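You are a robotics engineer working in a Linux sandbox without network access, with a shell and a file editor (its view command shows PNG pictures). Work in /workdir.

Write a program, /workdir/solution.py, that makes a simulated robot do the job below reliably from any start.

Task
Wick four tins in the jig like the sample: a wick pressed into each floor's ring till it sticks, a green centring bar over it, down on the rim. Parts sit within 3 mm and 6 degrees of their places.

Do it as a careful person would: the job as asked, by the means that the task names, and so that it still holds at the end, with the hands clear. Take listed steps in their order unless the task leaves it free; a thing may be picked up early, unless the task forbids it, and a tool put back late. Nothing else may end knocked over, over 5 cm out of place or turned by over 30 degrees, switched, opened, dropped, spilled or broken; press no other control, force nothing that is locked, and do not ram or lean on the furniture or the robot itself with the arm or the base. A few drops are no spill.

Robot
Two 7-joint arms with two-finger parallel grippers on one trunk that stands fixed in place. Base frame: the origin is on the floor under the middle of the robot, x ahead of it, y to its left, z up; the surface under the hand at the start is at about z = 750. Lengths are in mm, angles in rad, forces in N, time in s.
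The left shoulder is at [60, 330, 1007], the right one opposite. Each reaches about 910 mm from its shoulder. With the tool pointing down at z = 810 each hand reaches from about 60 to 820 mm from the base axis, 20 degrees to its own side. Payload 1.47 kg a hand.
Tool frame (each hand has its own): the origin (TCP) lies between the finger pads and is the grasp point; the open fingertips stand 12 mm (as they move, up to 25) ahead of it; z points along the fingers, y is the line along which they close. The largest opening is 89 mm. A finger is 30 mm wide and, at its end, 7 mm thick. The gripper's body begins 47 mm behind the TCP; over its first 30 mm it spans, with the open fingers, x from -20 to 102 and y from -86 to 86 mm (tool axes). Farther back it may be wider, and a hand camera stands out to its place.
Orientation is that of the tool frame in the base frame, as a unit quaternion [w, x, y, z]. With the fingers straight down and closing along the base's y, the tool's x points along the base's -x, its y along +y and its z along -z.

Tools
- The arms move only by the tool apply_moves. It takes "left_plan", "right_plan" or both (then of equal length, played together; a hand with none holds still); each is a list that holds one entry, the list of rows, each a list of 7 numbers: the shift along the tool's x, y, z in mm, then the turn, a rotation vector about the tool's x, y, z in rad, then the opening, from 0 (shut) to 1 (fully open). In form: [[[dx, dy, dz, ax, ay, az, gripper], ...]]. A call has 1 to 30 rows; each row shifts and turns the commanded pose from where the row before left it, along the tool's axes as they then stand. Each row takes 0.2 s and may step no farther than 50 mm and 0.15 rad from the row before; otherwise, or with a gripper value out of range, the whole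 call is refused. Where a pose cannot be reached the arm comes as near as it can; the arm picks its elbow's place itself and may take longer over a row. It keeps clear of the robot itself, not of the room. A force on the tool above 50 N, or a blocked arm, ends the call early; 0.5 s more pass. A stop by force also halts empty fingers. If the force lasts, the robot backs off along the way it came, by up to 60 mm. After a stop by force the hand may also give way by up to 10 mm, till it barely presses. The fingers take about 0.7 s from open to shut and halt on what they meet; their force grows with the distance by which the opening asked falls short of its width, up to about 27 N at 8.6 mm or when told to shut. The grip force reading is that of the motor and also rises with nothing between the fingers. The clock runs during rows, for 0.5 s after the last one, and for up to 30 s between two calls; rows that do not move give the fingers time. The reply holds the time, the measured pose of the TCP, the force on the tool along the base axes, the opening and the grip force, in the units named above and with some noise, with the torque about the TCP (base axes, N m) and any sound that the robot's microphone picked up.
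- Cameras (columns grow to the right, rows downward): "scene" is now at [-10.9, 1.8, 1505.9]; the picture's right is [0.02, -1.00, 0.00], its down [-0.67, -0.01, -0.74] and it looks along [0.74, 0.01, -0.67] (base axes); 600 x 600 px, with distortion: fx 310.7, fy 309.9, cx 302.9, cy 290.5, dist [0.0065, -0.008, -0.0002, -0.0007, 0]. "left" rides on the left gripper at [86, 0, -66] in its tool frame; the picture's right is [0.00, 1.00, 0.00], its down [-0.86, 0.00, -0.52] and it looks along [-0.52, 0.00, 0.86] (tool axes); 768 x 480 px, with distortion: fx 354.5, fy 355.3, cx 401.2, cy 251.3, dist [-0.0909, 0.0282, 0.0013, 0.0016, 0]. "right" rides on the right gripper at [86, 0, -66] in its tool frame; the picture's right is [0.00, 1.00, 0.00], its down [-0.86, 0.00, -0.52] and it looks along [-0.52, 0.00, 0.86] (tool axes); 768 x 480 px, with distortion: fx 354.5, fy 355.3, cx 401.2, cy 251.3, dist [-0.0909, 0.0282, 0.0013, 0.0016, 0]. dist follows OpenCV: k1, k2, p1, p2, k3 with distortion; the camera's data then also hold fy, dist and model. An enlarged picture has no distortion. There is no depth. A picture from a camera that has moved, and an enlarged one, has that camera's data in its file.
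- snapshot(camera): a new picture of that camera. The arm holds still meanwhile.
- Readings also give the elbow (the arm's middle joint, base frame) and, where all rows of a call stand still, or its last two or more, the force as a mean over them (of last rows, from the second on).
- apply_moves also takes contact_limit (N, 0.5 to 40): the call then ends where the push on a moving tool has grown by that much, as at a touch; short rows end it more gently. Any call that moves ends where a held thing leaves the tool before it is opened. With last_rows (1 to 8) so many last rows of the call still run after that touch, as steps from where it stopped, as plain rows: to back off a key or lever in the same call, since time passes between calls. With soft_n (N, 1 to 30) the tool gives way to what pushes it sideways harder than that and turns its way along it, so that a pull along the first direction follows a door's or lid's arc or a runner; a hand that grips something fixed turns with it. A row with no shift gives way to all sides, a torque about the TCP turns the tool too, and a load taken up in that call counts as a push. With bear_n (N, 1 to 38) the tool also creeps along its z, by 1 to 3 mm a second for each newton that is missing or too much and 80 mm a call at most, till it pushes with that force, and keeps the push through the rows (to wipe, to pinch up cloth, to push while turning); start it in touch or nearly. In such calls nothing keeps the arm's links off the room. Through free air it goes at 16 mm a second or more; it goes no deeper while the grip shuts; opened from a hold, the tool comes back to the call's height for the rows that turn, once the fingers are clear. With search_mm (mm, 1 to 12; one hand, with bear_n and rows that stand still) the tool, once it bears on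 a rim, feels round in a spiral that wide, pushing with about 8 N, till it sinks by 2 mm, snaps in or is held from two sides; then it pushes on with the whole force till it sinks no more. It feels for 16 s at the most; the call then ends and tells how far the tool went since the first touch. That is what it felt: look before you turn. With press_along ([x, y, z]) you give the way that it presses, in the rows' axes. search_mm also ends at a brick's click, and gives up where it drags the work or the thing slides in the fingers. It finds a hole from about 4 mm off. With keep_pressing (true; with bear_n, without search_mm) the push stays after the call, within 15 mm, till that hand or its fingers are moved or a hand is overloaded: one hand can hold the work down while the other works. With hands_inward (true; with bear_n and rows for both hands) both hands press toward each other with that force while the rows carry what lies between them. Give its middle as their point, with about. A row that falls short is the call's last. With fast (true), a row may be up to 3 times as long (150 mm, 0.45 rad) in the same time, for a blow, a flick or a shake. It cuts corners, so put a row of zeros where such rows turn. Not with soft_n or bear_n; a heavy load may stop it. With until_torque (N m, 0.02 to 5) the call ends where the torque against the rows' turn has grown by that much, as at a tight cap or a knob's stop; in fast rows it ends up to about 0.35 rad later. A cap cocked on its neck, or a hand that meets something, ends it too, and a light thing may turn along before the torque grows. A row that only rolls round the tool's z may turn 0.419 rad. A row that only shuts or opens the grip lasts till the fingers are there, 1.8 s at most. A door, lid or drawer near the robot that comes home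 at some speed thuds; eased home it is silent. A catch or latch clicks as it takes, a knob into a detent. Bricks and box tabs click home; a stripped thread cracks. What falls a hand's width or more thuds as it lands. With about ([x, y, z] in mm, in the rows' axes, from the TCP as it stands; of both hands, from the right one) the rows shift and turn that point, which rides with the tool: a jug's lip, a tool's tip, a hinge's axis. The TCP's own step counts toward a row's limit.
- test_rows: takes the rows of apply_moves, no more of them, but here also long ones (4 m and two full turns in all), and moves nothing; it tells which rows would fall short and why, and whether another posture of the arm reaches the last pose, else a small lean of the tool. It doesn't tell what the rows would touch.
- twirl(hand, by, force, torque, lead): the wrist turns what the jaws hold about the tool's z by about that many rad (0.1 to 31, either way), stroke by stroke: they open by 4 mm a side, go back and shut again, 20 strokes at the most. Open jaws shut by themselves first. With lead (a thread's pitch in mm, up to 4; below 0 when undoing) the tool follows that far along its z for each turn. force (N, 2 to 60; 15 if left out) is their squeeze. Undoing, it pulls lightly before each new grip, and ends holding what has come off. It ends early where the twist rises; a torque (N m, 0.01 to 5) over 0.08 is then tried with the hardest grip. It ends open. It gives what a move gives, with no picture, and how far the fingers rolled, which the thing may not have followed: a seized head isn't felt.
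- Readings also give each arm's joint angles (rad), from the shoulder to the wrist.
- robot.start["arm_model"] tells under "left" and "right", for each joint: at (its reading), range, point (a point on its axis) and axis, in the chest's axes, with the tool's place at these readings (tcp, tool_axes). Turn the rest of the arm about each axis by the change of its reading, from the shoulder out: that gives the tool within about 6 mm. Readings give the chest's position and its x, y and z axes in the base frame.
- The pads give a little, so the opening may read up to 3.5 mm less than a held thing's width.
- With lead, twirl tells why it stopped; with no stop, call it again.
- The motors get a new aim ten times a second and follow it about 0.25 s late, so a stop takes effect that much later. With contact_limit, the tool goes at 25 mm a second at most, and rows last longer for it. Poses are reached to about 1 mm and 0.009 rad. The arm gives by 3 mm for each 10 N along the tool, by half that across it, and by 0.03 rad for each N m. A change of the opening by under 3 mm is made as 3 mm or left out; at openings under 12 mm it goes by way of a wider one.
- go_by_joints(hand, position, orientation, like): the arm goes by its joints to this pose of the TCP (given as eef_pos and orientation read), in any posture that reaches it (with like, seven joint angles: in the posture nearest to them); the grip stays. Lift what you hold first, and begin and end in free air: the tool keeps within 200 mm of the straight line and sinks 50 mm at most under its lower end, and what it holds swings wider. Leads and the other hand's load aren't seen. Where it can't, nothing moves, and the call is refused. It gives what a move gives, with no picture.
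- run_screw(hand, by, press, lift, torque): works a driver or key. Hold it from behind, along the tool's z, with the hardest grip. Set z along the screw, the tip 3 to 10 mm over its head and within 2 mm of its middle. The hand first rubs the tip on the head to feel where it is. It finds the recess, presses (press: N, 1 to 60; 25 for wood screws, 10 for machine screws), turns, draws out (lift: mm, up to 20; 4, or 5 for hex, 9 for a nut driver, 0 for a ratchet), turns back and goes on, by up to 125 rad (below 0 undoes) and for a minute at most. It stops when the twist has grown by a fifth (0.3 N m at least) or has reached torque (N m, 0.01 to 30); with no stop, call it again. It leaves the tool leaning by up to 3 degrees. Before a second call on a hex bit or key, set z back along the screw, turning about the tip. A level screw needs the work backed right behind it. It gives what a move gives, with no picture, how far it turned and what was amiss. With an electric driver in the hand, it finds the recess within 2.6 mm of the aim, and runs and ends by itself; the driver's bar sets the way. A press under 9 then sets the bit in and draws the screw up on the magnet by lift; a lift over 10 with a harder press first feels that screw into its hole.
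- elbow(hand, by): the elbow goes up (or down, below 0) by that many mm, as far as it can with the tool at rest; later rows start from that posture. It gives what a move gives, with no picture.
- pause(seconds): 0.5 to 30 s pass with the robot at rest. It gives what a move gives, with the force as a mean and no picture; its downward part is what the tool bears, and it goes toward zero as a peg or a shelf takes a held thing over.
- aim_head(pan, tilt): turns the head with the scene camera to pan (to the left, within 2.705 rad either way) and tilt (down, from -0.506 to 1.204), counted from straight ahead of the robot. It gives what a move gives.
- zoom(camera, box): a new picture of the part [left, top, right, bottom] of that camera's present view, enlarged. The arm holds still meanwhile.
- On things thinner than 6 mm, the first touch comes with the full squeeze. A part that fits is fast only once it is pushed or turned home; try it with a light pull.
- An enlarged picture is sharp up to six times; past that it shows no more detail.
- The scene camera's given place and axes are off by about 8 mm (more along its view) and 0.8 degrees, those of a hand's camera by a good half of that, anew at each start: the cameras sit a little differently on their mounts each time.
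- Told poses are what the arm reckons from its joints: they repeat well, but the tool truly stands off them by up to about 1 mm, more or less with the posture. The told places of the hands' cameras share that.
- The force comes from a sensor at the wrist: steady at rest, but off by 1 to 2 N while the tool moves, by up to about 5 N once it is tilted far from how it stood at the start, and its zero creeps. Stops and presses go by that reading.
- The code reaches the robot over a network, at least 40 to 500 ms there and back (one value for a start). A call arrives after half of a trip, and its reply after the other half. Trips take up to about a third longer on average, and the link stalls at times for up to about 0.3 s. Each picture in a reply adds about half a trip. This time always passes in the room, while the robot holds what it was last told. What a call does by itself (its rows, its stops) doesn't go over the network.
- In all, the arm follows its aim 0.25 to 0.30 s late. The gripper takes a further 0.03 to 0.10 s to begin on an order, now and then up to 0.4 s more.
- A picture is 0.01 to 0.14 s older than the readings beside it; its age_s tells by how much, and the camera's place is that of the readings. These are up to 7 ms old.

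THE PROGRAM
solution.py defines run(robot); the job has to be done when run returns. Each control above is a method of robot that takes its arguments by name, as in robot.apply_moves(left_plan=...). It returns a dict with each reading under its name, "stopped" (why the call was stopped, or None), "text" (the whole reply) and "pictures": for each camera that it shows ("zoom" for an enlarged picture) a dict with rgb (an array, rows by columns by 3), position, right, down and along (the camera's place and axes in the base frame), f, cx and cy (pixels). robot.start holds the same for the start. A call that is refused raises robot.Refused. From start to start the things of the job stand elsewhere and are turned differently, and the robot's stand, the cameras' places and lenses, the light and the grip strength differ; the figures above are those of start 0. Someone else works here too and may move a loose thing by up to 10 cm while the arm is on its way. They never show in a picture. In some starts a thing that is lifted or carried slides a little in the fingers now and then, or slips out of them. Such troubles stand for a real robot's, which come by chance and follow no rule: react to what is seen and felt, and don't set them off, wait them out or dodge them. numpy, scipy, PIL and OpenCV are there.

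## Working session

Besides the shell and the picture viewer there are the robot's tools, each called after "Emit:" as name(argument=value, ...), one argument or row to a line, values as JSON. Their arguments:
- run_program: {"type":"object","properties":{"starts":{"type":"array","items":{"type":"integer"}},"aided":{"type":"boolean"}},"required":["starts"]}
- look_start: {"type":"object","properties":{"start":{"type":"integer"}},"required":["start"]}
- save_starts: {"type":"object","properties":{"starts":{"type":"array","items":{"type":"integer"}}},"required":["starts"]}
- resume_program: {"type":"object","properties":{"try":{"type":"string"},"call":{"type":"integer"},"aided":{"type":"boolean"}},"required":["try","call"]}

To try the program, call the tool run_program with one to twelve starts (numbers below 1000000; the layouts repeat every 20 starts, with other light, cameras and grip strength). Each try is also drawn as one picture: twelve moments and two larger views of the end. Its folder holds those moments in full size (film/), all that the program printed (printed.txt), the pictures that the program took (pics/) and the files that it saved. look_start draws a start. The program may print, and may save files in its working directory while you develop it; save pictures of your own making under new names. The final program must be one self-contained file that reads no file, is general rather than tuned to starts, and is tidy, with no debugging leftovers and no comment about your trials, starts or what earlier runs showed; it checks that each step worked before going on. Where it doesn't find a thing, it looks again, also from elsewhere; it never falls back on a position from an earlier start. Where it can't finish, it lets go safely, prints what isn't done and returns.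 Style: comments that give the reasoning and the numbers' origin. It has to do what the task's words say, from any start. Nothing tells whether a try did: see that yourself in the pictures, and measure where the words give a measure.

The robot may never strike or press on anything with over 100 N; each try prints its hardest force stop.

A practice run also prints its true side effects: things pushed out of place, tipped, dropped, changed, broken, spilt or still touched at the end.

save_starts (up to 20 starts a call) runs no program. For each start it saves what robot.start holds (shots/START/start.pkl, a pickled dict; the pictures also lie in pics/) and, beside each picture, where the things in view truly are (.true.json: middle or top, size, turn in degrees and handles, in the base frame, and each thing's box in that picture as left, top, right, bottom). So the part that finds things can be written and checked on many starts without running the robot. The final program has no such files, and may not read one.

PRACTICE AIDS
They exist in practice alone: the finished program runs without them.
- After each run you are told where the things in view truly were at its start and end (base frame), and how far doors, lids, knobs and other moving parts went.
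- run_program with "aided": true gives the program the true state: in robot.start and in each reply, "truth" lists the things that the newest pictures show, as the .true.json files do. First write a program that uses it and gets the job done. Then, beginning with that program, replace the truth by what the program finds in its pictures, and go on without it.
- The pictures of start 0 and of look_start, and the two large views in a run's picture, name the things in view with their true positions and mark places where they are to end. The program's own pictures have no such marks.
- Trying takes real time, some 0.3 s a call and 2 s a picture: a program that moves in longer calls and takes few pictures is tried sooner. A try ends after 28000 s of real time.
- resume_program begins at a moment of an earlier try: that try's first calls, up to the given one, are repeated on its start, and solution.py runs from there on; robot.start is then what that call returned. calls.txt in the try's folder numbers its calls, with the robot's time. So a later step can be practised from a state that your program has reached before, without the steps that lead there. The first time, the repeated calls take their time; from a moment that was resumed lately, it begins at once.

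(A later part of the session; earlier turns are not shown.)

View /workdir/pics/a.png

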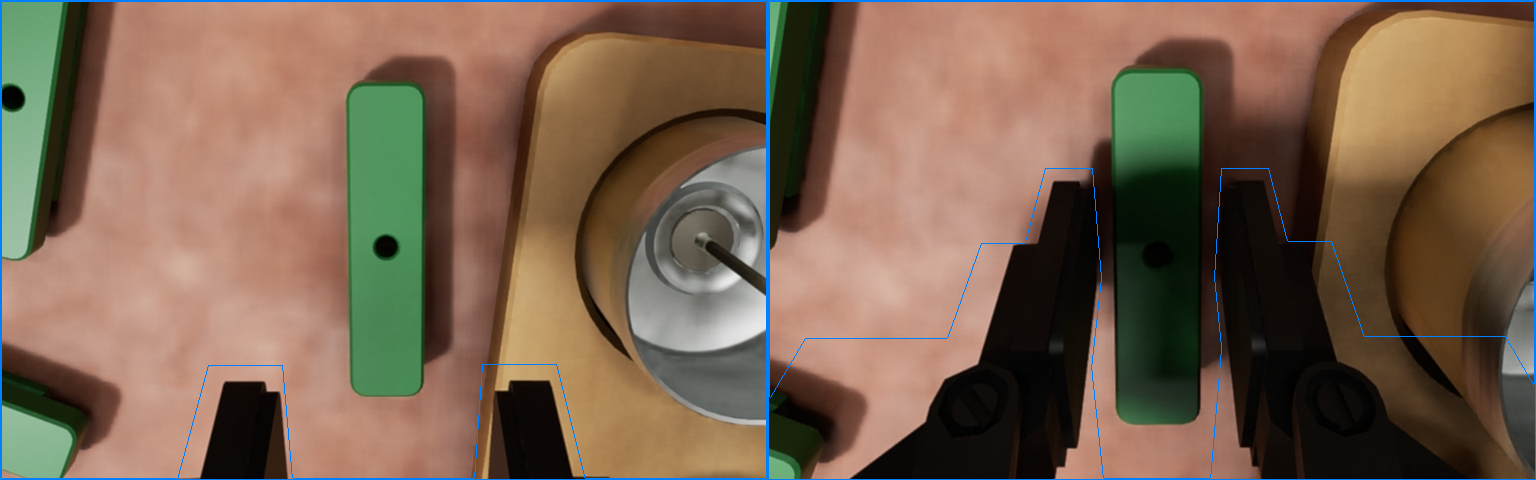

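```bash
cd /workdir; wc -l src/*; cat dev/build.sh; cat src/p1_head.py src/p2_arm.py
```

```text
  162 src/p1_head.py
  220 src/p2_arm.py
  275 src/p3_view.py
  232 src/p4_find.py
  662 src/p5_job.py
 1551 total
#!/bin/bash
# build.sh final | build.sh dev "USE_TRUTH=1;POST=1" [extra]
cd /workdir
cat src/p1_head.py src/p3_view.py src/p4_find.py src/p2_arm.py src/p5_job.py > solution.py
if [ "$1" = dev ]; then echo "USE_TRUTH=0;POST=0;$2" >> solution.py; cat dev/debug.py $3 >> solution.py; fi
python -m py_compile solution.py && wc -l solution.py
"""Wick four candle tins: tins into the jig, a wick stuck in each ring, a bar over each wick.

The left arm does the work, since it reaches all four pockets; the right arm only brings over
what lies out of the left's reach. Everything is found with the hand cameras. Lengths are in mm
and angles in rad, in the base frame unless said otherwise.
"""
from collections import namedtuple
from contextlib import suppress
from functools import cached_property, lru_cache
from itertools import combinations, product

import cv2
import numpy as np
from scipy import ndimage
from scipy.signal import fftconvolve
from scipy.spatial.transform import Rotation

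# Sizes of the parts, as measured in pictures. Heights count from each part's own foot.
TABLE = 750.                                # first guess; the jig's top then gives the real level
JIG_HALF, JIG_TOP, POCKET_FLOOR = 92.5, 22., 12.
POCKET_PITCH, BORE, MOUTH, CHAMFER = 95., 30., 31.9, 2.6
TIN_RADIUS, RIM_RADIUS, TIN_HEIGHT, TIN_FLOOR = 29., 28.5, 42., 3.
WICK_LENGTH, STICK_WIDTH, TAB_RADIUS, TAB_TOP, PLATE_TOP = 76., 2.4, 6.9, 1.5, 8.
BAR_HALF, BAR_SIDE, BAR_TOP, BAR_HOLE, BAR_FUNNEL = 38., 9., 16., 2.75, 7.3
BOSS_HALF, BOSS = 25.5, 6.                  # the step under the bar that drops inside the rim

# spacing: the least between two of a kind; play: how far off its place one may sit; pinches:
# heights at which it may be held, the best first; width: the opening read on it; jaws: the
# opening to come in with; turn: the hand's turn that suits it.
Kind = namedtuple('Kind', 'name height spacing play pinches width jaws turn')
TIN = Kind('tin', TIN_HEIGHT, 45., 3., (28.,), 58., 89., .8)
WICK = Kind('wick', WICK_LENGTH, 14., 2., (47., 66., 28.), 2.4, 22., .8)    # at 47 the tips clear the rim
BAR = Kind('bar', BAR_TOP, 17., 2.7, (), 18., 44., 1.9)
ORDER = TIN, WICK, BAR
TALLEST = 100.                              # over the table: wicks in their tins, and the sample's
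SPARE = 20.                                 # under a carried part, which may slide down in the grip
PINCH = 18.                                 # ahead of the TCP, 6 mm short of the fingertips

X, Y, UP = np.eye(3)
CAMERA = np.array([86., 0., -66.])          # in the tool frame
STRAIGHT_DOWN = -.54                        # the lean at which the hand camera looks straight down


class Mishap(Exception):
    """A step did not go as planned: look again, then try again."""


# ---------------------------------------------------------------------------------- geometry

def rot(v):
    return Rotation.from_rotvec(v).as_matrix()


def rotvec(R):
    return Rotation.from_matrix(R).as_rotvec()


def unit(v):
    return v / np.maximum(np.linalg.norm(v, axis=-1, keepdims=True), 1e-9)


def wrap(angle, period=2 * np.pi):
    return (angle + period / 2) % period - period / 2


def heading(angle):
    return np.array([np.cos(angle), np.sin(angle), 0.])


def bearing(v):
    return np.arctan2(v[1], v[0])


def at(p, z):
    return np.array([p[0], p[1], z], float)


def apart(a, b):
    """Distance in plan."""
    return np.hypot(a[0] - b[0], a[1] - b[1])


def swing_onto(a, b):
    """The least rotation that takes the unit vector a to b."""
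    axis = np.cross(a, b)
    return rot(unit(axis) * np.arctan2(np.linalg.norm(axis), a @ b))


def attitude(yaw, lean=0.):
    """Tool axes. At yaw 0 the camera is on the robot's side; a positive lean dips that side."""
    return rot(yaw * UP) @ np.diag([-1., 1., -1.]) @ rot(-lean * Y)


def yaw_and_lean(R):
    yaw = np.arctan2(-R[0, 1], R[1, 1])
    return yaw, np.arctan2(R[:, 2] @ heading(yaw), -R[2, 2])


class Pose:
    """A frame. A part's lies in the middle of its foot, with z its axis and x along a bar."""

    def __init__(self, p, R=np.eye(3)):
        self.p, self.R = np.asarray(p, float), R

    def __call__(self, points):
        return self.p + np.asarray(points) @ self.R.T

    def __mul__(self, other):
        return Pose(self(other.p), self.R @ other.R)

    def inverse(self):
        return Pose(-self.R.T @ self.p, self.R.T)

    def moved(self, shift, turn=(0., 0., 0.), pivot=None):
        pivot, Q = self.p if pivot is None else pivot, rot(turn)
        return Pose(pivot + Q @ (self.p - pivot) + shift, Q @ self.R)

    @property
    def yaw(self):
        return bearing(self.R[:, 0])

    @property
    def tilt(self):
        return np.arccos(np.clip(self.R[2, 2], -1, 1))


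@lru_cache
def finger_boxes(opening):
    """Corners of three boxes per finger in the tool frame. The tips advance as the jaws shut."""
    tip, w = np.interp(opening, [0, 18, 58, 75, 89], [24.5, 25.4, 21.5, 17.5, 12.5]), opening / 2
    spans = [((-15, 15), (w, w + 7.5), (tip - 22, tip)),
             ((-15, 15), (w, w + 15), (tip - 48, tip - 20)),
             ((-20, 20), (w - 4, w + 32), (-60, tip - 42))]
    return [np.array(list(product(*span))) * [1, side, 1] for span in spans for side in (1, -1)]


@lru_cache
def hull_points(kind):
    """Points round a part, in its own frame."""
    ring = np.array([heading(a) for a in np.arange(12) * np.pi / 6])
    if kind is TIN:
        return np.concatenate([TIN_RADIUS * ring + z * UP for z in (0, TIN_HEIGHT)] + [[0 * UP]])
    if kind is WICK:
        return np.concatenate([TAB_RADIUS * ring, np.linspace(0, WICK_LENGTH, 8)[:, None] * UP])
    sides = (-BAR_SIDE, BAR_SIDE)
    return np.array([*product(np.linspace(-BAR_HALF, BAR_HALF, 7), sides, (BOSS, BAR_TOP)),
                     *product(np.linspace(-BOSS_HALF, BOSS_HALF, 5), sides, [0])])


class Part:
    def __init__(self, kind, pose, score=1.):
        self.kind, self.pose, self.score = kind, pose, score

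    @property
    def points(self):
        return self.pose(hull_points(self.kind))

    @property
    def middle(self):
        return self.pose(self.kind.height / 2 * UP)


# ------------------------------------------------------------------------------------ the arms

class Arm:
    """Rows count from the commanded pose, which is never told, so `aim` keeps track of it.

    A hand's `turn` is its yaw off the line from its shoulder, which is about the last joint's
    angle plus pi. Moves keep it between 0 and 2 pi, and so never run that joint into its stop.
    """

    def __init__(self, robot, side):
        self.robot, self.side = robot, side
        self.sign = 1 if side == 'left' else -1
        self.shoulder = np.array([60., 330. * self.sign, 1007.])
        self.fix, self.grip = np.zeros(6), 1.
        self.read(robot.start)
        self.aim, self.landings = self.pose, 1
        self.lens = View(robot.start['pictures'][side], self.pose, self.opening, self.fix)

    def read(self, reply):
        w, x, y, z = reply[self.side + '_orientation']
        self.pose = Pose(reply[self.side + '_eef_pos'], Rotation.from_quat([x, y, z, w]).as_matrix())
        self.opening, self.force = reply[self.side + '_opening'], reply[self.side + '_force']
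        self.roll = reply[self.side + '_joint angles'][6]

    def azimuth(self, p):
        return bearing(p - self.shoulder)

    def posed(self, p, turn, lean=0.):
        return Pose(p, attitude(self.azimuth(p) + self.sign * turn, lean))

    def turn_of(self, pose):
        return self.sign * (yaw_and_lean(pose.R)[0] - self.azimuth(pose.p)) % (2 * np.pi)

    def reaches(self, pose):
        """From the arm model: the wrist lies 247 mm behind the TCP and 76 mm aside, and the arm
        is stretched when that point is 649 mm from the shoulder."""
        back = pose(-247 * UP) - self.shoulder
        axial = back @ pose.R[:, 2]
        radial = np.sqrt(max(back @ back - axial ** 2, 0))
        return np.hypot(axial, radial - 76) < 640 and .3 < self.turn_of(pose) < 5.9

    def nearest(self, p, turn, lean):
        """The pose at p, drawn toward the shoulder as far as the reach demands."""
        inward = -10 * heading(self.azimuth(p))
        poses = (self.posed(p + k * inward, turn, lean) for k in range(60))
        return next(filter(self.reaches, poses), self.aim)

    def viewpoint(self, eye):
        """The pose with the camera at `eye`, looking down; short of it, it looks out toward it."""
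        eye = at(self.shoulder, eye[2]) + max(apart(eye, self.shoulder), 290) * heading(self.azimuth(eye))
        wanted = eye - self.posed(eye, np.pi, STRAIGHT_DOWN).R @ CAMERA
        got = self.nearest(wanted, np.pi, STRAIGHT_DOWN).p
        return self.posed(got, np.pi, STRAIGHT_DOWN - min(apart(got, wanted) / 300, .35))

    def call(self, control, **arguments):
        try:
            return getattr(self.robot, control)(**arguments)
        except self.robot.Refused as refusal:
            raise Mishap(f'{control} was refused ({refusal})') from None

    def plan(self, poses):
        steps = [a.inverse() * b for a, b in zip([self.aim] + poses, poses)]
        return {self.side + '_plan': [[[*s.p.tolist(), *rotvec(s.R).tolist(), float(self.grip)] for s in steps]]}

    def can_follow(self, poses):
        some = poses[::-(len(poses) // 30 + 1)][::-1]
        return 'fall short' not in self.call('test_rows', **self.plan(some))['text']

    def change_posture(self, goal, height):
        """For where a joint would reach its end: by the joints to the goal, arriving with them in
        mid-range. That swings the hand about, so it is done from high up."""
        start, end = (self.nearest(at(pose.p, max(pose.p[2], height)), self.turn_of(pose), yaw_and_lean(pose.R)[1])
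                      for pose in (self.aim, goal))
        self.line(start)
        x, y, z, w = Rotation.from_matrix(end.R).as_quat().tolist()
        self.read(self.call('go_by_joints', hand=self.side, position=end.p.tolist(), orientation=[w, x, y, z],
                            like=[0., .6, 0., 1.7, 0., 1.2, float(self.turn_of(end) - np.pi)]))
        self.aim, self.landings = self.pose, 1
        if np.linalg.norm(self.pose.p - end.p) > 10:
            raise Mishap(f'the {self.side} arm did not get there')
        self.line(goal)

    def play(self, poses, **options):
        """One row per pose. Tells whether a touch ended it; any other stop is a mishap."""
        for first in range(0, len(poses), 30):
            start, batch = self.aim, poses[first:first + 30]
            reply = self.call('apply_moves', **self.plan(batch), **options)
            self.read(reply)
            stop, way = reply['stopped'], batch[-1].p - start.p
            if stop and 'as much as was asked' in stop:
                got = unit(way) * (unit(way) @ (self.pose.p - start.p))
                self.aim, self.landings = Pose(start.p + got, batch[-1].R), 1
                return True
            if stop or 'out of reach' in reply['text']:
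                self.aim, self.landings = self.pose, 1
                raise Mishap(f'the {self.side} arm ' + (stop.split(';')[0] if stop else 'fell short'))
            self.aim = batch[-1]
            if np.linalg.norm(way) > 2:         # landings scatter by 0.5 mm round the aim: average
                self.landings = min(self.landings + 1, 6)
                self.aim = self.aim.moved((self.pose.p - self.aim.p) / self.landings)
        return False

    def steps(self, goal, step):
        shift, turn = goal.p - self.aim.p, rotvec(goal.R @ self.aim.R.T)
        n = int(np.ceil(max(np.linalg.norm(shift) / step, np.linalg.norm(turn) / .14, 1)))
        return [self.aim.moved(shift * k / n, turn * k / n) for k in range(1, n + 1)]

    def line(self, goal, step=40., **options):
        return self.play(self.steps(goal, step), **options)

    def settle(self, goal, near=.6, level=.015):
        """Lands this near to the goal in plan, and this near to level.

        The arm ignores an error under 1 mm and 8 mrad, so small corrections don't work. It is
        sent aside by more than that and comes in anew, till it happens to land well.
        """
        idle = self.force[2]
        for _ in range(10):
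            if self.force[2] > idle + 2.5:      # it touches: stay higher
                goal = goal.moved(2 * UP)
            tilt = rotvec(self.pose.R @ goal.R.T)
            askew = np.linalg.norm(tilt[:2]) > level
            if not askew and apart(self.pose.p, goal.p) < near and abs(self.pose.p[2] - goal.p[2]) < 1.2:
                return
            self.play(self.steps(goal.moved(2.5 * UP, .02 * askew * goal.R[:, 0]), 10.) + [goal])
            miss = self.pose.p - goal.p, rotvec(self.pose.R @ goal.R.T) * askew
            self.aim = self.aim.moved(miss[0] / 4, miss[1] / 5)

    def rise(self, by, step=25.):
        self.line(self.aim.moved(by * UP), step)

    def press(self, force, idle):
        """Bears straight down with this force for a second and a half. The sensor's zero creeps
        by more than that force, so it counts from `idle`, a reading taken in free air."""
        for _ in range(5):
            self.play([self.aim] * 8, bear_n=max(idle + force, 1.), press_along=(-UP @ self.aim.R).tolist())
            borne = self.force[2] - idle
            sunk = self.pose.p[2] - .4 * borne  # the commanded pose stays as deep as the arm gave
            self.aim, self.landings = Pose(at(self.aim.p, sunk), self.aim.R), 1
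            if borne > .6 * force:
                return

    def jaws(self, grip):
        self.grip = min(grip, 1.)
        self.play([self.aim])

    def path(self, goal, step, bulge=0.):
        """Level poses from the present one to the goal, bowed out sideways by `bulge` mm."""
        turn = self.roll + np.pi + wrap(self.turn_of(self.aim) - self.roll - np.pi)
        start = np.array([turn, yaw_and_lean(self.aim.R)[1]])
        change = np.array([self.turn_of(goal), yaw_and_lean(goal.R)[1]]) - start
        way = at(goal.p - self.aim.p, 0)
        aside = bulge * np.cross(UP, unit(way))
        pace = np.hypot(np.linalg.norm(way), np.pi * bulge)
        spin = np.linalg.norm(change) + pace / 240          # 240 mm: the nearest to the shoulder
        shares = np.linspace(0, 1, int(max(pace / step, spin / .14)) + 2)
        return [self.posed(self.aim.p + s * way + np.sin(np.pi * s) * aside, *(start + s * change))
                for s in shares]

    def look(self, points=None):
        """A picture from this hand's camera; an enlarged one of the points, if any are given."""
        if points is None:
            picture = self.call('snapshot', camera=self.side)['pictures'][self.side]
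        else:
            self.lens.correct(self.fix)
            uv = self.lens.project((self.lens.tool * self.pose.inverse())(points))
            frame = np.array(self.lens.clear.shape[::-1])
            half = frame / 2 * np.clip(np.max((np.ptp(uv, axis=0) + 60) / frame), 1 / 6, 1)
            middle = np.clip((uv.min(0) + uv.max(0)) / 2, half, frame - half)
            box = [int(v) for v in (*(middle - half), *(middle + half))]
            picture = self.call('zoom', camera=self.side, box=box)['pictures']['zoom']
        return View(picture, self.pose, self.opening, self.fix)


# ------------------------------------------------------------------------------ keeping clear

Block = namedtuple('Block', 'pose half radius top')     # an obstacle: in plan, a rounded rectangle


def block_round(part):
    frame = Pose(0 * UP, rot(bearing(part.pose.R[:, 0 if part.kind is BAR else 2]) * UP))
    points = frame.inverse()(part.points)
    low, high = points.min(0), points.max(0)
    half = (high - low)[:2] / 2
    return Block(Pose(frame((low + high) / 2), frame.R), half, half.min() - 2, high[2])


def beside(points, block):
    """How far each point lies outside the block, in plan."""
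    corner = np.abs(block.pose.inverse()(points)[:, :2]) - block.half + block.radius
    return np.linalg.norm(np.maximum(corner, 0), axis=1) - block.radius


def clearance(points, blocks):
    """The least gap, as far as it is under 10 mm."""
    low = [points[points[:, 2] < block.top + 10] for block in blocks]
    return min([10.] + [np.maximum(beside(p, block), p[:, 2] - block.top).min() for p, block in zip(low, blocks) if len(p)])


def lift_needed(points, blocks, floor):
    """By how much the points have to rise to pass over the floor and all blocks."""
    lifts = [block.top + SPARE - np.min(points[beside(points, block) < 12, 2], initial=np.inf) for block in blocks]
    return max(lifts + [floor - points[:, 2].min()])


@lru_cache
def hand_points(opening):
    """Points all over the fingers, their links, the body, the camera and the wrist."""
    spans = [((-9, 9), (-66 - opening / 4, 66 + opening / 4), (-60, -42)),
             ((-32, 32), (-62, 62), (-130, -56)), ((32, 102), (-25, 25), (-100, -47)),
             ((-55, 55), (-55, 55), (-260, -130))]
    points = []
    for box in finger_boxes(opening) + [np.array(list(product(*span))) for span in spans]:
        low, high = box.min(0), box.max(0)
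        pitch = 9 if high[2] > -45 else 14      # under a wick's block, which is 14 wide
        grid = np.array(list(product(*(np.linspace(a, b, int((b - a) / pitch) + 2) for a, b in zip(low, high)))))
        points.append(grid[np.any((grid == low) | (grid == high), 1)])
    return np.concatenate(points)
```

```bash
cd /workdir; cat src/p5_job.py
```

```text
# ------------------------------------------------------------------------------------- the job

ROUNDS = 24                                 # of looking and working, before giving up
SCAN_HEIGHT = 290.                          # of the camera: a stick is then three pixels wide
# Camera places from the jig's middle. The first set shows twice over where parts are laid out,
# the others also where one may have been pushed or have fallen.
SCAN_SPOTS = [(-30, 380), (-200, 330), (-190, 120), (-10, 110), (-110, 0), (20, -70), (50, -210),
              (-190, -150), (-150, -330), (10, -350)]
MORE_LEFT = [(-70, -150), (70, 20), (-260, 0), (-80, 230), (50, 250), (-120, 480)]
MORE_RIGHT = [(-60, -60), (70, -300), (-240, -280), (-70, -470)]
# The hand's turn, height and lean: the camera has to see the jig from all sides.
CALIBRATION_POSES = [(3.14, 150, .4), (4.2, 130, 0), (3.14, 125, 0), (2.2, 130, 0), (1.4, 180, -.3), (.7, 150, 0)]
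SEAT = {TIN: 0., WICK: TIN_FLOOR, BAR: TIN_HEIGHT - BOSS}       # of each foot over the tin's
PRESS = 2.                                  # N: takes the sticker; from 4 N the stick may slide in the pads
PADS_MEET = .4                              # along the tool's y: one finger leads a little
PULL, PULLS = 2.8, 8                        # shows clearly, yet leaves the tin deep in its pocket; tries

Grasp = namedtuple('Grasp', 'tool jaws width')


def released(width):
    """Only a little wider: farther open, the fingertips could catch inside a rim."""
    return max(width + 8, 16.)


def grasps(part):
    """Sets of equally good grasps with level jaws, each with a penalty for being unusual."""
    kind, pose = part.kind, part.pose
    upright = pose.tilt < .05
    leans = np.arange(0, .56, .05) if upright and kind is not BAR else np.arange(-.6, .56, .1 + .05 * (not upright))

    def grasp(point, yaw, lean, jaws, width):
        R = attitude(yaw, lean)
        return Grasp(Pose(point - PINCH * R[:, 2], R), jaws, width)

    if kind is BAR:
        level = abs(pose.R[2, 0]) < .15
        for quarter, lean, slide, narrow in product(range(0, 4, 1 if level else 2), leans, (0, 9, -9, 22, -22), (0, 1)):
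            yaw, penalty = pose.yaw + quarter * np.pi / 2, 30 * abs(lean) + abs(slide) + 8 * narrow
            if quarter % 2 == 0:                # across its middle, the fingertips 2.6 mm over a rim
                point = part.middle + slide * pose.R[:, 0] + 8 * UP
                yield penalty, [grasp(point, yaw, lean, 28. if narrow else kind.jaws, kind.width)]
            elif abs(slide) < 10 and not narrow:        # by its ends, so that leaning rolls it
                yield penalty + 40, [grasp(part.middle + slide * heading(yaw), yaw, lean, 89., 2 * BAR_HALF)]
        return
    yaws = [np.arange(36) * np.pi / 18] if upright else [[pose.yaw], [pose.yaw + np.pi]]
    for (rank, pinch), lean, some, narrow in product(enumerate(kind.pinches), leans, yaws, (0, 1)):
        jaws = kind.width + 10 if narrow else kind.jaws
        yield (15 * rank + 40 * abs(lean) + 8 * narrow,
               [grasp(pose(pinch * UP), yaw, lean, jaws, kind.width) for yaw in some])


class Pocket:
    def __init__(self, centre):
        self.centre, self.floor, self.parts = centre, None, {}
        self.pressed = False                # its wick is pressed in, and nothing has come near it since
        self.tested = False                 # and it has held a pull
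        self.stick = np.zeros(3)            # where the stick stands, from the tin's axis

    def place_of(self, kind):
        """Wick and bar go by the tin, which has a millimetre of play in the pocket."""
        base = self.parts[TIN].pose if TIN in self.parts and kind is not TIN else self.floor
        return Pose(base.p + SEAT[kind] * UP, self.floor.R)

    def seats(self, part, slack=1.):
        """Whether the part sits in its place here, upright to within 4 degrees."""
        offset = part.pose.p - self.place_of(part.kind).p
        return np.hypot(*offset[:2]) < slack * part.kind.play and abs(offset[2]) < 3 and part.pose.tilt < .07

    def done(self, kind):
        return kind in self.parts and (kind is not WICK or self.pressed)

    def ready_for(self, kind):
        return all(map(self.done, ORDER[:ORDER.index(kind)]))


class Job:
    def __init__(self, robot):
        self.left, self.right = Arm(robot, 'left'), Arm(robot, 'right')
        self.arm = self.right               # the one that is out over the table
        self.table, self.jig = TABLE, None
        # The pockets farthest from the wicks and bars come first, so nothing is carried over them.
        self.pockets = [Pocket(c) for c in sorted(pocket_centres(), key=lambda c: (-c[1], -c[0]))]
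        self.loose, self.fixtures, self.first_places = [], [], []
        self.held = self.hold = None        # the part in the fingers, and its pose in the tool frame

    # ---- getting about

    def blocks(self, *but):
        parts = self.loose + [part for pocket in self.pockets for part in pocket.parts.values()]
        return self.fixtures + [block_round(part) for part in parts if part not in but]

    def route(self, goal):
        """Empty, the hand goes above everything; loaded, by the lowest way, lest a part fall far."""
        arm = self.arm
        points = hand_points(max(arm.opening, 89 * arm.grip))
        if self.held:
            points = np.concatenate([points, self.hold(hull_points(self.held.kind))])
            step, bulges, floor, blocks = 20., (0, 50, -50, 110, -110), SPARE, self.blocks(self.held)
        else:
            step, bulges, floor, blocks = 40., (0,), TALLEST, []
        routes = []
        for bulge in bulges:
            poses = arm.path(goal, step, bulge)
            z = np.array([pose.p[2] + lift_needed(pose(points), blocks, self.table + floor) for pose in poses])
            z = np.maximum(ndimage.maximum_filter1d(z, 3), min(arm.aim.p[2], goal.p[2]))    # corners get cut
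            z[[0, -1]] = np.maximum(z[[0, -1]], [arm.aim.p[2], goal.p[2]])
            rows = np.arange(len(z))
            z = np.max(z - 25 * np.abs(rows - rows[:, None]), 1)    # no steeper than 25 mm a row
            poses = [Pose(at(pose.p, height), pose.R) for pose, height in zip(poses, z)]
            beyond = sum(not arm.reaches(pose) for pose in poses)
            routes.append((np.sum(z - z.min() + 30) + 1000 * beyond, poses))
        return min(routes, key=lambda route: route[0])[1]

    def travel(self, goal):
        arm, poses = self.arm, self.route(goal)
        if poses[0].p[2] > arm.aim.p[2] + 1:
            arm.rise(poses[0].p[2] - arm.aim.p[2])
        if arm.can_follow(poses[1:]):
            arm.play(arm.steps(poses[1], 49.) + poses[2:])
        else:
            arm.change_posture(poses[-1], self.table + 230)
        if arm.aim.p[2] > goal.p[2] + 1:
            arm.line(goal, 25.)

    def use(self, arm):
        """The other arm goes out to its own side, away from the work."""
        if arm is not self.arm:
            self.travel(self.arm.posed(np.array([230., 560. * self.arm.sign, 1080.]), .7))
            self.arm = arm

    def hover(self, tool):
        return Pose(at(tool.p, max(self.table + 130, tool.p[2] + 50)), tool.R)

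    # ---- choosing how to hold a part

    def stance(self, arm, part, grasp, blocks):
        """What it costs to have the hand there, for tight room and an awkward turn, and the grasp,
        raised as far as it takes to keep the fingertips off what the part lies on."""
        tool, jaws, width = grasp
        if not (arm.reaches(tool) and arm.reaches(self.hover(tool))):
            return np.inf, None
        tips = tool(np.concatenate(finger_boxes(width) + finger_boxes(jaws)))
        sink = max(part.points[:, 2].min() + .8 - tips[:, 2].min(), 0)
        tool = tool.moved(sink * UP)
        points = tool(np.concatenate([hand_points(jaws), hand_points(width)]))
        gap = clearance(points, [block for block in blocks if beside(tool.p[None], block)[0] < 300])
        if sink > 12 or gap < .5 or points[:, 2].min() < self.table + .5:
            return np.inf, None
        return max(10 - gap, 0) + 2 * abs(arm.turn_of(tool) - part.kind.turn), Grasp(tool, jaws, width)

    def stance_at(self, arm, part, hold, width, goal):
        """The easiest stance for setting the part down at the goal, leaning the hand to right it."""
        up = hold.R[:, 2]
        if part.kind is BAR and width < BAR_HALF:       # held across, it can only be levelled
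            up = np.cross(hold.R[:, 0], Y) * np.sign(-hold.R[0, 0])
        lean = np.clip(np.arctan2(-up[0], -up[2]), -.95, .56)
        hosts = [host for pocket in self.pockets if apart(pocket.floor.p, goal.p) < 5 for host in pocket.parts.values()]
        blocks, options = self.blocks(part, *hosts), [(np.inf, None)]
        turns = 4 if hosts and part.kind is BAR else 24         # bars go square to the jig
        for yaw in goal.yaw + np.arange(turns) * 2 * np.pi / turns:
            tool = Pose(goal.p, attitude(yaw, lean))
            there = Part(part.kind, tool * hold)
            tilt = there.pose.tilt              # within 0.42 of a face, a part falls back onto it
            if (tilt > .1 and hosts) or abs(wrap(tilt, np.pi / 2) if part.kind is BAR else tilt) > .42:
                break
            shift = goal.p - at(there.middle, there.points[:, 2].min())
            there.pose = there.pose.moved(shift)
            cost, grasp = self.stance(arm, there, Grasp(tool.moved(shift), released(width), width), blocks)
            options.append((cost + 100 * tilt, grasp and grasp.tool))
        return min(options, key=lambda option: option[0])

    def choose_grasp(self, arm, part, goals):
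        """The best grasp from which the part can be set down at one of the goals, and that goal."""
        blocks, best = self.blocks(part, *self.tins_round(part)), (np.inf, None, None)
        for penalty, options in sorted(grasps(part), key=lambda option: option[0]):
            if penalty > best[0]:
                break
            cost, grasp = min((self.stance(arm, part, grasp, blocks) for grasp in options), key=lambda o: o[0])
            for goal in goals if cost + penalty < best[0] else []:
                more = self.stance_at(arm, part, grasp.tool.inverse() * part.pose, grasp.width, goal)[0]
                if more < np.inf:
                    best = min(best, (cost + penalty + more, grasp, goal), key=lambda option: option[0])
                    break
        return best[1:]

    def tins_round(self, part):
        """The tin in whose middle a wick stands, if any: the fingers have room in its mouth."""
        return [pocket.parts[TIN] for pocket in self.pockets
                if part.kind is WICK and TIN in pocket.parts and pocket.seats(part, 2.)]

    def free_spots(self, part):
        """Bare table for a part: between the places where parts first stood, clear of all else."""
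        places = [first.pose.p for first in self.first_places]
        plate = [Block(first.pose, np.full(2, 30.), 30., self.table + PLATE_TOP)
                 for first in self.first_places if first.kind is WICK]
        spots = np.array([at(a + s * (b - a), self.table) for a, b in combinations(places, 2)
                          for s in np.linspace(0, 1, 6)]).reshape(-1, 3)
        room = np.min([beside(spots, block) for block in self.blocks(part) + plate], 0)
        beyond = np.maximum(np.linalg.norm((spots - self.left.shoulder)[:, :2], axis=1) - 620, 0)
        cost = np.linalg.norm(spots - part.pose.p, axis=1) + 5 * np.maximum(70 - room, 0) + 10 * beyond
        chosen = []
        for k in np.argsort(cost):
            if room[k] > 42 and all(apart(spots[k], other.p) > 30 for other in chosen):
                chosen.append(Pose(spots[k]))
        return chosen[:6]

    # ---- looking

    def scan(self, arm, spots, height=SCAN_HEIGHT):
        self.use(arm)
        arm.grip, views = 0., []
        for spot in spots:
            self.travel(arm.viewpoint(at(spot, self.table + height)))
            views.append(arm.look())
        return views

    def circle_jig(self, arm, jig):
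        self.use(arm)
        arm.grip, views = 0., []
        for turn, height, lean in CALIBRATION_POSES:
            self.travel(arm.nearest(at(jig.p, TABLE + height), turn, lean))
            views.append(arm.look())
        return views

    def find_and_calibrate(self):
        for x in (480, 580, 400):
            views = self.scan(self.left, [(x, y) for y in (400, 140, -120)], 430)
            for jig in find_jig(Plan(views, (250, -400), (900, 650)), TABLE):
                jig, fix, support = calibrate(self.circle_jig(self.left, jig), jig, 10.)
                if support > .5:
                    self.left.fix, self.table = fix, jig.p[2] - JIG_TOP
                    self.right.fix = calibrate(self.circle_jig(self.right, jig), jig, .3)[1]
                    self.place_jig(jig)
                    return
        raise Mishap('the jig was not found')

    def place_jig(self, jig):
        self.jig = jig
        for pocket in self.pockets:
            pocket.floor = jig * Pose(pocket.centre - (JIG_TOP - POCKET_FLOOR) * UP)
        self.fixtures = [Block(jig, np.full(2, JIG_HALF), 8., jig.p[2]),
                         Block(Pose(jig.p + SAMPLE_PLACE), SAMPLE_HALF, 8., self.table + TALLEST)]

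    def follow_jig(self, views, tins, guess):
        """The jig slides at 2 to 3 N, so it creeps as tins go in. Tells whether it was seen."""
        for view in views:
            view.rims = [tin.pose(TIN_HEIGHT * UP) for tin in tins]
        filled = [any(apart(centre, tin.pose.p) < 10 for tin in tins) for centre in guess(pocket_centres())]
        jig, support = fit_flat(views, lambda eye: jig_outline(eye, filled=filled), guess, (4., 2., 1.))
        if support > .4:
            self.place_jig(jig)
        return support > .4

    def take_stock(self):
        """Finds everything anew, and sorts the parts into those in their places and the rest."""
        views = self.scan(self.left, self.jig.p[:2] + SCAN_SPOTS)
        stock = Stock(views, self.jig)
        if not self.follow_jig(views, stock.of(TIN), self.jig):
            if not any(self.follow_jig(views, stock.of(TIN), jig) for jig in find_jig(stock.plan, self.table)):
                raise Mishap('the jig is not where it was')
            stock = Stock(views, self.jig)
        if not stock.complete():
            views += self.scan(self.left, self.jig.p[:2] + MORE_LEFT)
            views += self.scan(self.right, self.jig.p[:2] + MORE_RIGHT)
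            stock = Stock(views, self.jig)
        self.loose = list(stock.parts)
        for pocket in self.pockets:
            pocket.parts = {}
            for part in stock.parts:            # tins, then wicks, then bars; from afar with more slack
                if len(pocket.parts) == ORDER.index(part.kind) and pocket.seats(part, 2.):
                    self.enter(part, pocket)
            pocket.pressed &= WICK in pocket.parts
        self.first_places = self.first_places or [Part(part.kind, part.pose) for part in self.loose]
< truncated lines 275-356 >
....75:
            options += [attempt(slide, swivel) for slide in range(0, 22, 3) for swivel in (0, .1, -.1)]
        support, now = max(options, key=lambda option: option[0])
        if support < .3:
            raise Mishap(f'the {kind.name} is not seen in the fingers')
        self.hold = self.arm.pose.inverse() * now

    # ---- taking and putting

    def approach(self, part, grasp):
        """Comes down round the part with open fingers, gently, in case something has been moved."""
        arm, relative = self.arm, part.pose.inverse() * grasp.tool

        def fresh(*how):
            yaw = part.pose.yaw
            self.measure(part, *how)
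            if part.kind is not BAR and part.pose.tilt < .05:   # a round thing's turn means nothing
                part.pose = part.pose.moved(0, (yaw - part.pose.yaw) * UP)
            return part.pose * relative

        arm.grip = grasp.jaws / 89
        self.travel(self.hover(grasp.tool))
        tool = fresh('where it was', 7.)
        arm.line(Pose(at(tool.p, arm.aim.p[2] - 15), tool.R))
        if arm.line(tool, 20., contact_limit=5):
            raise Mishap(f'the hand met something on its way to the {part.kind.name}')
        if not self.tins_round(part):
            tool = fresh('between the fingers', 4., True)
        if apart(tool.p, arm.pose.p) > 1.5:
            arm.settle(tool)

    def close_on(self, part, width):
        """Shuts the fingers, and notes the part's pose in the tool frame: they centre and square it."""
        arm = self.arm
        arm.jaws(0.)
        if abs(arm.opening - width) > min(4, width / 2):
            raise Mishap(f'the fingers missed the {part.kind.name}')
        hold = arm.pose.inverse() * part.pose
        axis, flank = hold.R[:, 2], hold.R[:, np.argmax(np.abs(hold.R[1]))]
        across = flank * np.sign(flank[1]) if part.kind is BAR else unit(Y - axis[1] * axis)
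        hold = hold.moved(0, rotvec(swing_onto(across, Y)), PINCH * UP)
        self.held, self.hold = part, hold.moved(-Part(part.kind, hold).middle[1] * Y)

    def pick(self, part, grasp):
        self.approach(part, grasp)
        self.close_on(part, grasp.width)

    def hand_for(self, foot):
        """The hand's pose at which the held part stands upright at `foot`, with no needless turn."""
        now = self.arm.pose * self.hold
        return Pose(foot, swing_onto(now.R[:, 2], UP) @ now.R) * self.hold.inverse()

    def carry(self, goal, above):
        tool = self.stance_at(self.arm, self.held, self.hold, self.arm.opening, goal)[1]
        if tool is None:
            raise Mishap(f'there is no room for the hand with the {self.held.kind.name}')
        self.travel(tool.moved(above * UP))
        return tool

    def bring(self, pocket, above):
        place = pocket.place_of(self.held.kind)
        self.carry(place, above)
        self.check_hold()
        self.arm.settle(self.hand_for(place.p + above * UP))

    def lower(self, height, step, limit=3.):
        """Takes the held part's foot straight down to this height, or till it meets something.
        Gives how far it stayed above."""
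        arm = self.arm
        arm.line(arm.aim.moved((height - (arm.aim * self.hold).p[2]) * UP), step, contact_limit=limit)
        return (arm.pose * self.hold).p[2] - height

    def let_go(self, part, level):
        """Opens, and notes that the part will stand at this level."""
        now = self.arm.pose * self.hold
        part.pose, self.held = Pose(at(now.p, level), rot(now.yaw * UP)), None
        self.arm.jaws(released(self.arm.opening) / 89)

    def seat(self, part, pocket):
        """Rises, and sees that the part and all else in the pocket have stayed in their places."""
        self.arm.line(self.hover(self.arm.aim), 20.)
        parts = {**pocket.parts, part.kind: part}
        if part.kind is TIN:
            self.measure(part, 'in its place')
            tins = [other.parts[TIN] for other in self.pockets if TIN in other.parts]
            self.follow_jig([self.arm.look()], tins + [part], self.jig)
        else:
            self.survey(pocket, parts)
        for part in parts.values():
            if not pocket.seats(part):
                raise Mishap(f'the {part.kind.name} is off its place')
            self.enter(part, pocket)

    def put_down(self, spot):
        """Feels for the table, as the part may have slid in the fingers."""
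        self.arm.line(self.carry(spot, SPARE).moved(-15 * UP), 1.5, contact_limit=3.)
        self.let_go(self.held, self.table)
        self.arm.line(self.hover(self.arm.aim), 20.)

    def shift(self, part):
        """Stands a part on a free spot, with whichever arm can. Tells whether one could."""
        for arm in (self.left, self.right):
            grasp, spot = self.choose_grasp(arm, part, self.free_spots(part))
            if grasp:
                self.use(arm)
                self.pick(part, grasp)
                self.put_down(spot)
                return True
        return False

    def tidy(self):
        """Stands one of the parts that lie askew or on the jig on the table, from the top down.
        Tells whether it did."""
        strays = [part for part in self.loose if part.pose.tilt > .05 or part.pose.p[2] > self.table + PLATE_TOP + 2]
        return any(self.shift(part) for part in sorted(strays, key=lambda part: (BAR, TIN, WICK).index(part.kind)))

    def standing(self, kind):
        return [part for part in self.loose if part.kind is kind and part.pose.tilt < .05]

    def fetch(self, kind, pocket):
        """Takes a loose part of the kind with the left hand, the handiest first."""
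        for part in sorted(self.standing(kind), key=lambda part: 2 * apart(part.pose.p, self.jig.p)
                           + apart(part.pose.p, self.left.shoulder)):
            grasp = self.choose_grasp(self.left, part, [pocket.place_of(kind)])[0]
            if (not grasp or grasp.width > 70) and self.shift(part):    # by its ends, a bar can't be seated
                grasp = self.choose_grasp(self.left, part, [pocket.place_of(kind)])[0]
            if grasp:
                self.use(self.left)
                self.pick(part, grasp)
                return part
        raise Mishap(f'neither hand gets at a {kind.name}')

    # ---- the three steps

    def set_tin(self, pocket):
        """A tin has 1 mm of play. In the middle of it, it gives way to a nudge on its wick."""
        tin, floor = self.fetch(TIN, pocket), pocket.floor.p[2]
        self.bring(pocket, JIG_TOP - POCKET_FLOOR + SPARE)
        for tries_left in reversed(range(5)):
            if self.lower(floor - .5, 1.5, 8.) > JIG_TOP - POCKET_FLOOR - CHAMFER:
                raise Mishap('the tin does not go into its pocket')
            tin.pose = Pose(at((self.arm.pose * self.hold).p, floor))
            off = self.off_centre(tin)
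            if np.linalg.norm(off) < .4 or not tries_left:
                break
            self.arm.line(self.arm.aim.moved(3.5 * UP - .8 * off))
        self.let_go(tin, floor)
        self.seat(tin, pocket)

    def press_into_ring(self, pocket):
        """The ring leaves the tab 0.9 mm of play. The fingers open while they still press, since
        easing off with the stick in them tends to peel the sticker."""
        wick, level, idle = self.held, pocket.place_of(WICK).p[2], self.arm.force[2]
        if self.lower(level + 4.5, 2.5) > 2.5:
            raise Mishap('the wick meets something in its tin')
        self.measure(pocket.parts[TIN], 'in its pocket')
        self.arm.settle(self.hand_for(pocket.place_of(WICK).p + 2 * UP), .4, .003)
        self.arm.press(PRESS, idle)
        if abs((self.arm.pose * self.hold).p[2] - level) > 3:
            raise Mishap('the wick does not bear on the floor of its tin')
        self.let_go(wick, level)

    def line_up(self, wick, tin):
        """The shutting pads push the stick to their middle, and its tin with it. A push against the
        pocket's wall peels the sticker, so the hand goes where the tin will end up clear of it."""
        arm, across = self.arm, self.arm.pose.R[:, 1]
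        self.measure(wick, 'between the fingers', 3.)
        miss = (wick.pose.p - self.off_centre(tin) - arm.pose.p) @ across - PADS_MEET
        arm.settle(Pose(arm.pose.p + miss * across, arm.aim.R), .4)

    def lifts_tin(self, tin):
        """A light pull on the wick: one that sticks takes its tin along. Rubbing on the pocket's
        wall would peel it too, so the pull goes toward the pocket's middle."""
        arm = self.arm
        start, off, before = arm.pose.p, self.off_centre(tin), self.sight(tin)
        arm.line(Pose(start + PULL * UP - off, arm.aim.R))
        return self.sight(tin)[2] - before[2] > max(arm.pose.p[2] - start[2], 2.) / 2

    def find_tab(self):
        """Sees where the tab of the wick in the fingers truly is, if the tin's wall allows."""
        wick = Part(WICK, self.arm.pose * self.hold)
        pose, support = fit_flat([self.look_at(wick, pinched=True)], wick_outline, wick.pose, (2., 1.2, .7))
        if support > .4:
            self.hold = self.arm.pose.inverse() * pose

    def set_wick(self, pocket):
        """The sticker peels off at the least push on the stick. So a wick that holds the pull is
        let go with its tin hanging free, and is not touched again. The pull itself may peel it,
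        so when the tries run out, the last thing done is a press."""
        wick = pocket.parts.get(WICK)
        if wick:
            grasp = self.choose_grasp(self.left, wick, [pocket.place_of(WICK)])[0]
            if not grasp:
                raise Mishap('there is no room for the hand at a wick')
            self.use(self.left)
            self.approach(wick, grasp)
        else:
            wick = self.fetch(WICK, pocket)
            self.bring(pocket, TIN_HEIGHT - TIN_FLOOR + SPARE)
            self.press_into_ring(pocket)
        for _ in range(PULLS):
            self.line_up(wick, pocket.parts[TIN])
            self.close_on(wick, WICK.width)
            pocket.tested = self.lifts_tin(pocket.parts[TIN])
            if pocket.tested:
                self.let_go(wick, pocket.place_of(WICK).p[2])
                break
            self.arm.rise(3.5)
            self.find_tab()
            self.press_into_ring(pocket)
        self.seat(wick, pocket)
        pocket.pressed = True

    def set_bar(self, pocket):
        """The hole leaves the stick 1.5 mm of play. With the stick's tip just inside the wide funnel
        under it, the bar is lined up; then it comes down in short moves, each steering the next."""
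        bar, tin, tip = self.fetch(BAR, pocket), pocket.parts[TIN], TIN_FLOOR + WICK_LENGTH - SEAT[BAR]
        self.bring(pocket, tip + SPARE)
        self.lower(pocket.place_of(BAR).p[2] + tip + 5, 3.)
        seat = self.sight(tin) + pocket.stick + SEAT[BAR] * UP
        pocket.pressed = False              # a brush of the hole is too light to be felt

        def thread(offset, step):
            return self.arm.line(self.hand_for(seat + offset), step, contact_limit=3.)

        self.arm.settle(self.hand_for(seat + (tip - 2) * UP), .4)
        if any(thread(above * UP, 3.) for above in (tip - 10, tip - 22, BOSS + 3)):
            raise Mishap('the bar does not go over its wick')
        # The boss has 1 mm of play along the bar, so it has to go toward the tin's middle.
        along = (self.arm.pose * self.hold).R[:, 0]
        off = -pocket.stick @ along
        for shift in off / 2, off, off + .7, off - .7, off + 1.3, off - 1.3:
            thread(shift * along - UP, 1.2)
            if (self.arm.pose * self.hold).p[2] < seat[2] + 3:
                break
            thread((BOSS + 4) * UP, 3.)
        else:
            raise Mishap('the bar does not go down on the rim')
        self.let_go(bar, seat[2])
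        self.seat(bar, pocket)

    # ---- the whole

    def steps_left(self):
        """Tins, wicks, bars, and last another try at each wick that a bar has gone over."""
        steps = [(kind, pocket) for kind in ORDER for pocket in self.pockets if not pocket.done(kind)]
        return sorted(steps, key=lambda step: BAR in step[1].parts)

    def can_do(self, kind, pocket):
        in_the_way = any(np.min(np.linalg.norm((part.points - pocket.floor.p)[:, :2], axis=1)) < MOUTH
                         for part in self.loose)
        return pocket.ready_for(kind) and not in_the_way and (kind in pocket.parts or self.standing(kind))

    def free_hand(self):
        """After a mishap: puts down what is still held, else just opens, and rises. A wick that is
        down in its tin stays there, since the tin may hang on it."""
        arm, part = self.arm, self.held
        for pocket in self.pockets if part else []:
            if apart(arm.pose.p, pocket.floor.p) < 80:          # what was carried may have struck a wick
                pocket.pressed = False
            if part and part.kind is WICK and np.linalg.norm((arm.pose * self.hold).p - pocket.floor.p) < 12:
                part = None
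        with suppress(Mishap, StopIteration):
            if part and arm.opening > part.kind.width / 2:
                part.pose = arm.pose * self.hold
                self.put_down(next(spot for spot in self.free_spots(part)
                                   if self.stance_at(arm, part, self.hold, arm.opening, spot)[1]))
        self.held = None
        with suppress(Mishap):
            if arm.grip == 0 and arm.opening > 1:
                arm.jaws(released(arm.opening) / 89)
        with suppress(Mishap):
            arm.rise(max(self.table + 130 - arm.aim.p[2], 0), 20.)

    def work(self):
        """Each round begins with a fresh look, so the last one checks the finished job."""
        steps, idle = {TIN: self.set_tin, WICK: self.set_wick, BAR: self.set_bar}, 0
        for _ in range(ROUNDS):
            try:
                if not self.jig:
                    self.find_and_calibrate()
                self.take_stock()
                if not self.steps_left() or idle == 2:
                    return
                if self.tidy():
                    continue
                idle += 1
                for kind, pocket in self.steps_left():
                    if self.can_do(kind, pocket):
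                        idle = 0
                        steps[kind](pocket)
            except Mishap as mishap:
                print(f'Looking again, since {mishap}.')
                self.free_hand()

    def report(self):
        left = [f'{kind.name} {self.pockets.index(pocket) + 1}' for kind, pocket in self.steps_left()]
        print('Not done: ' + ', '.join(left) if left else 'All four tins are wicked.')
        for number, pocket in enumerate(self.pockets, 1):
            if pocket.done(WICK) and not pocket.tested:
                print(f'Wick {number} is pressed in, but has not held a pull.')


def run(robot):
    job = Job(robot)
    job.work()
    job.report()
```

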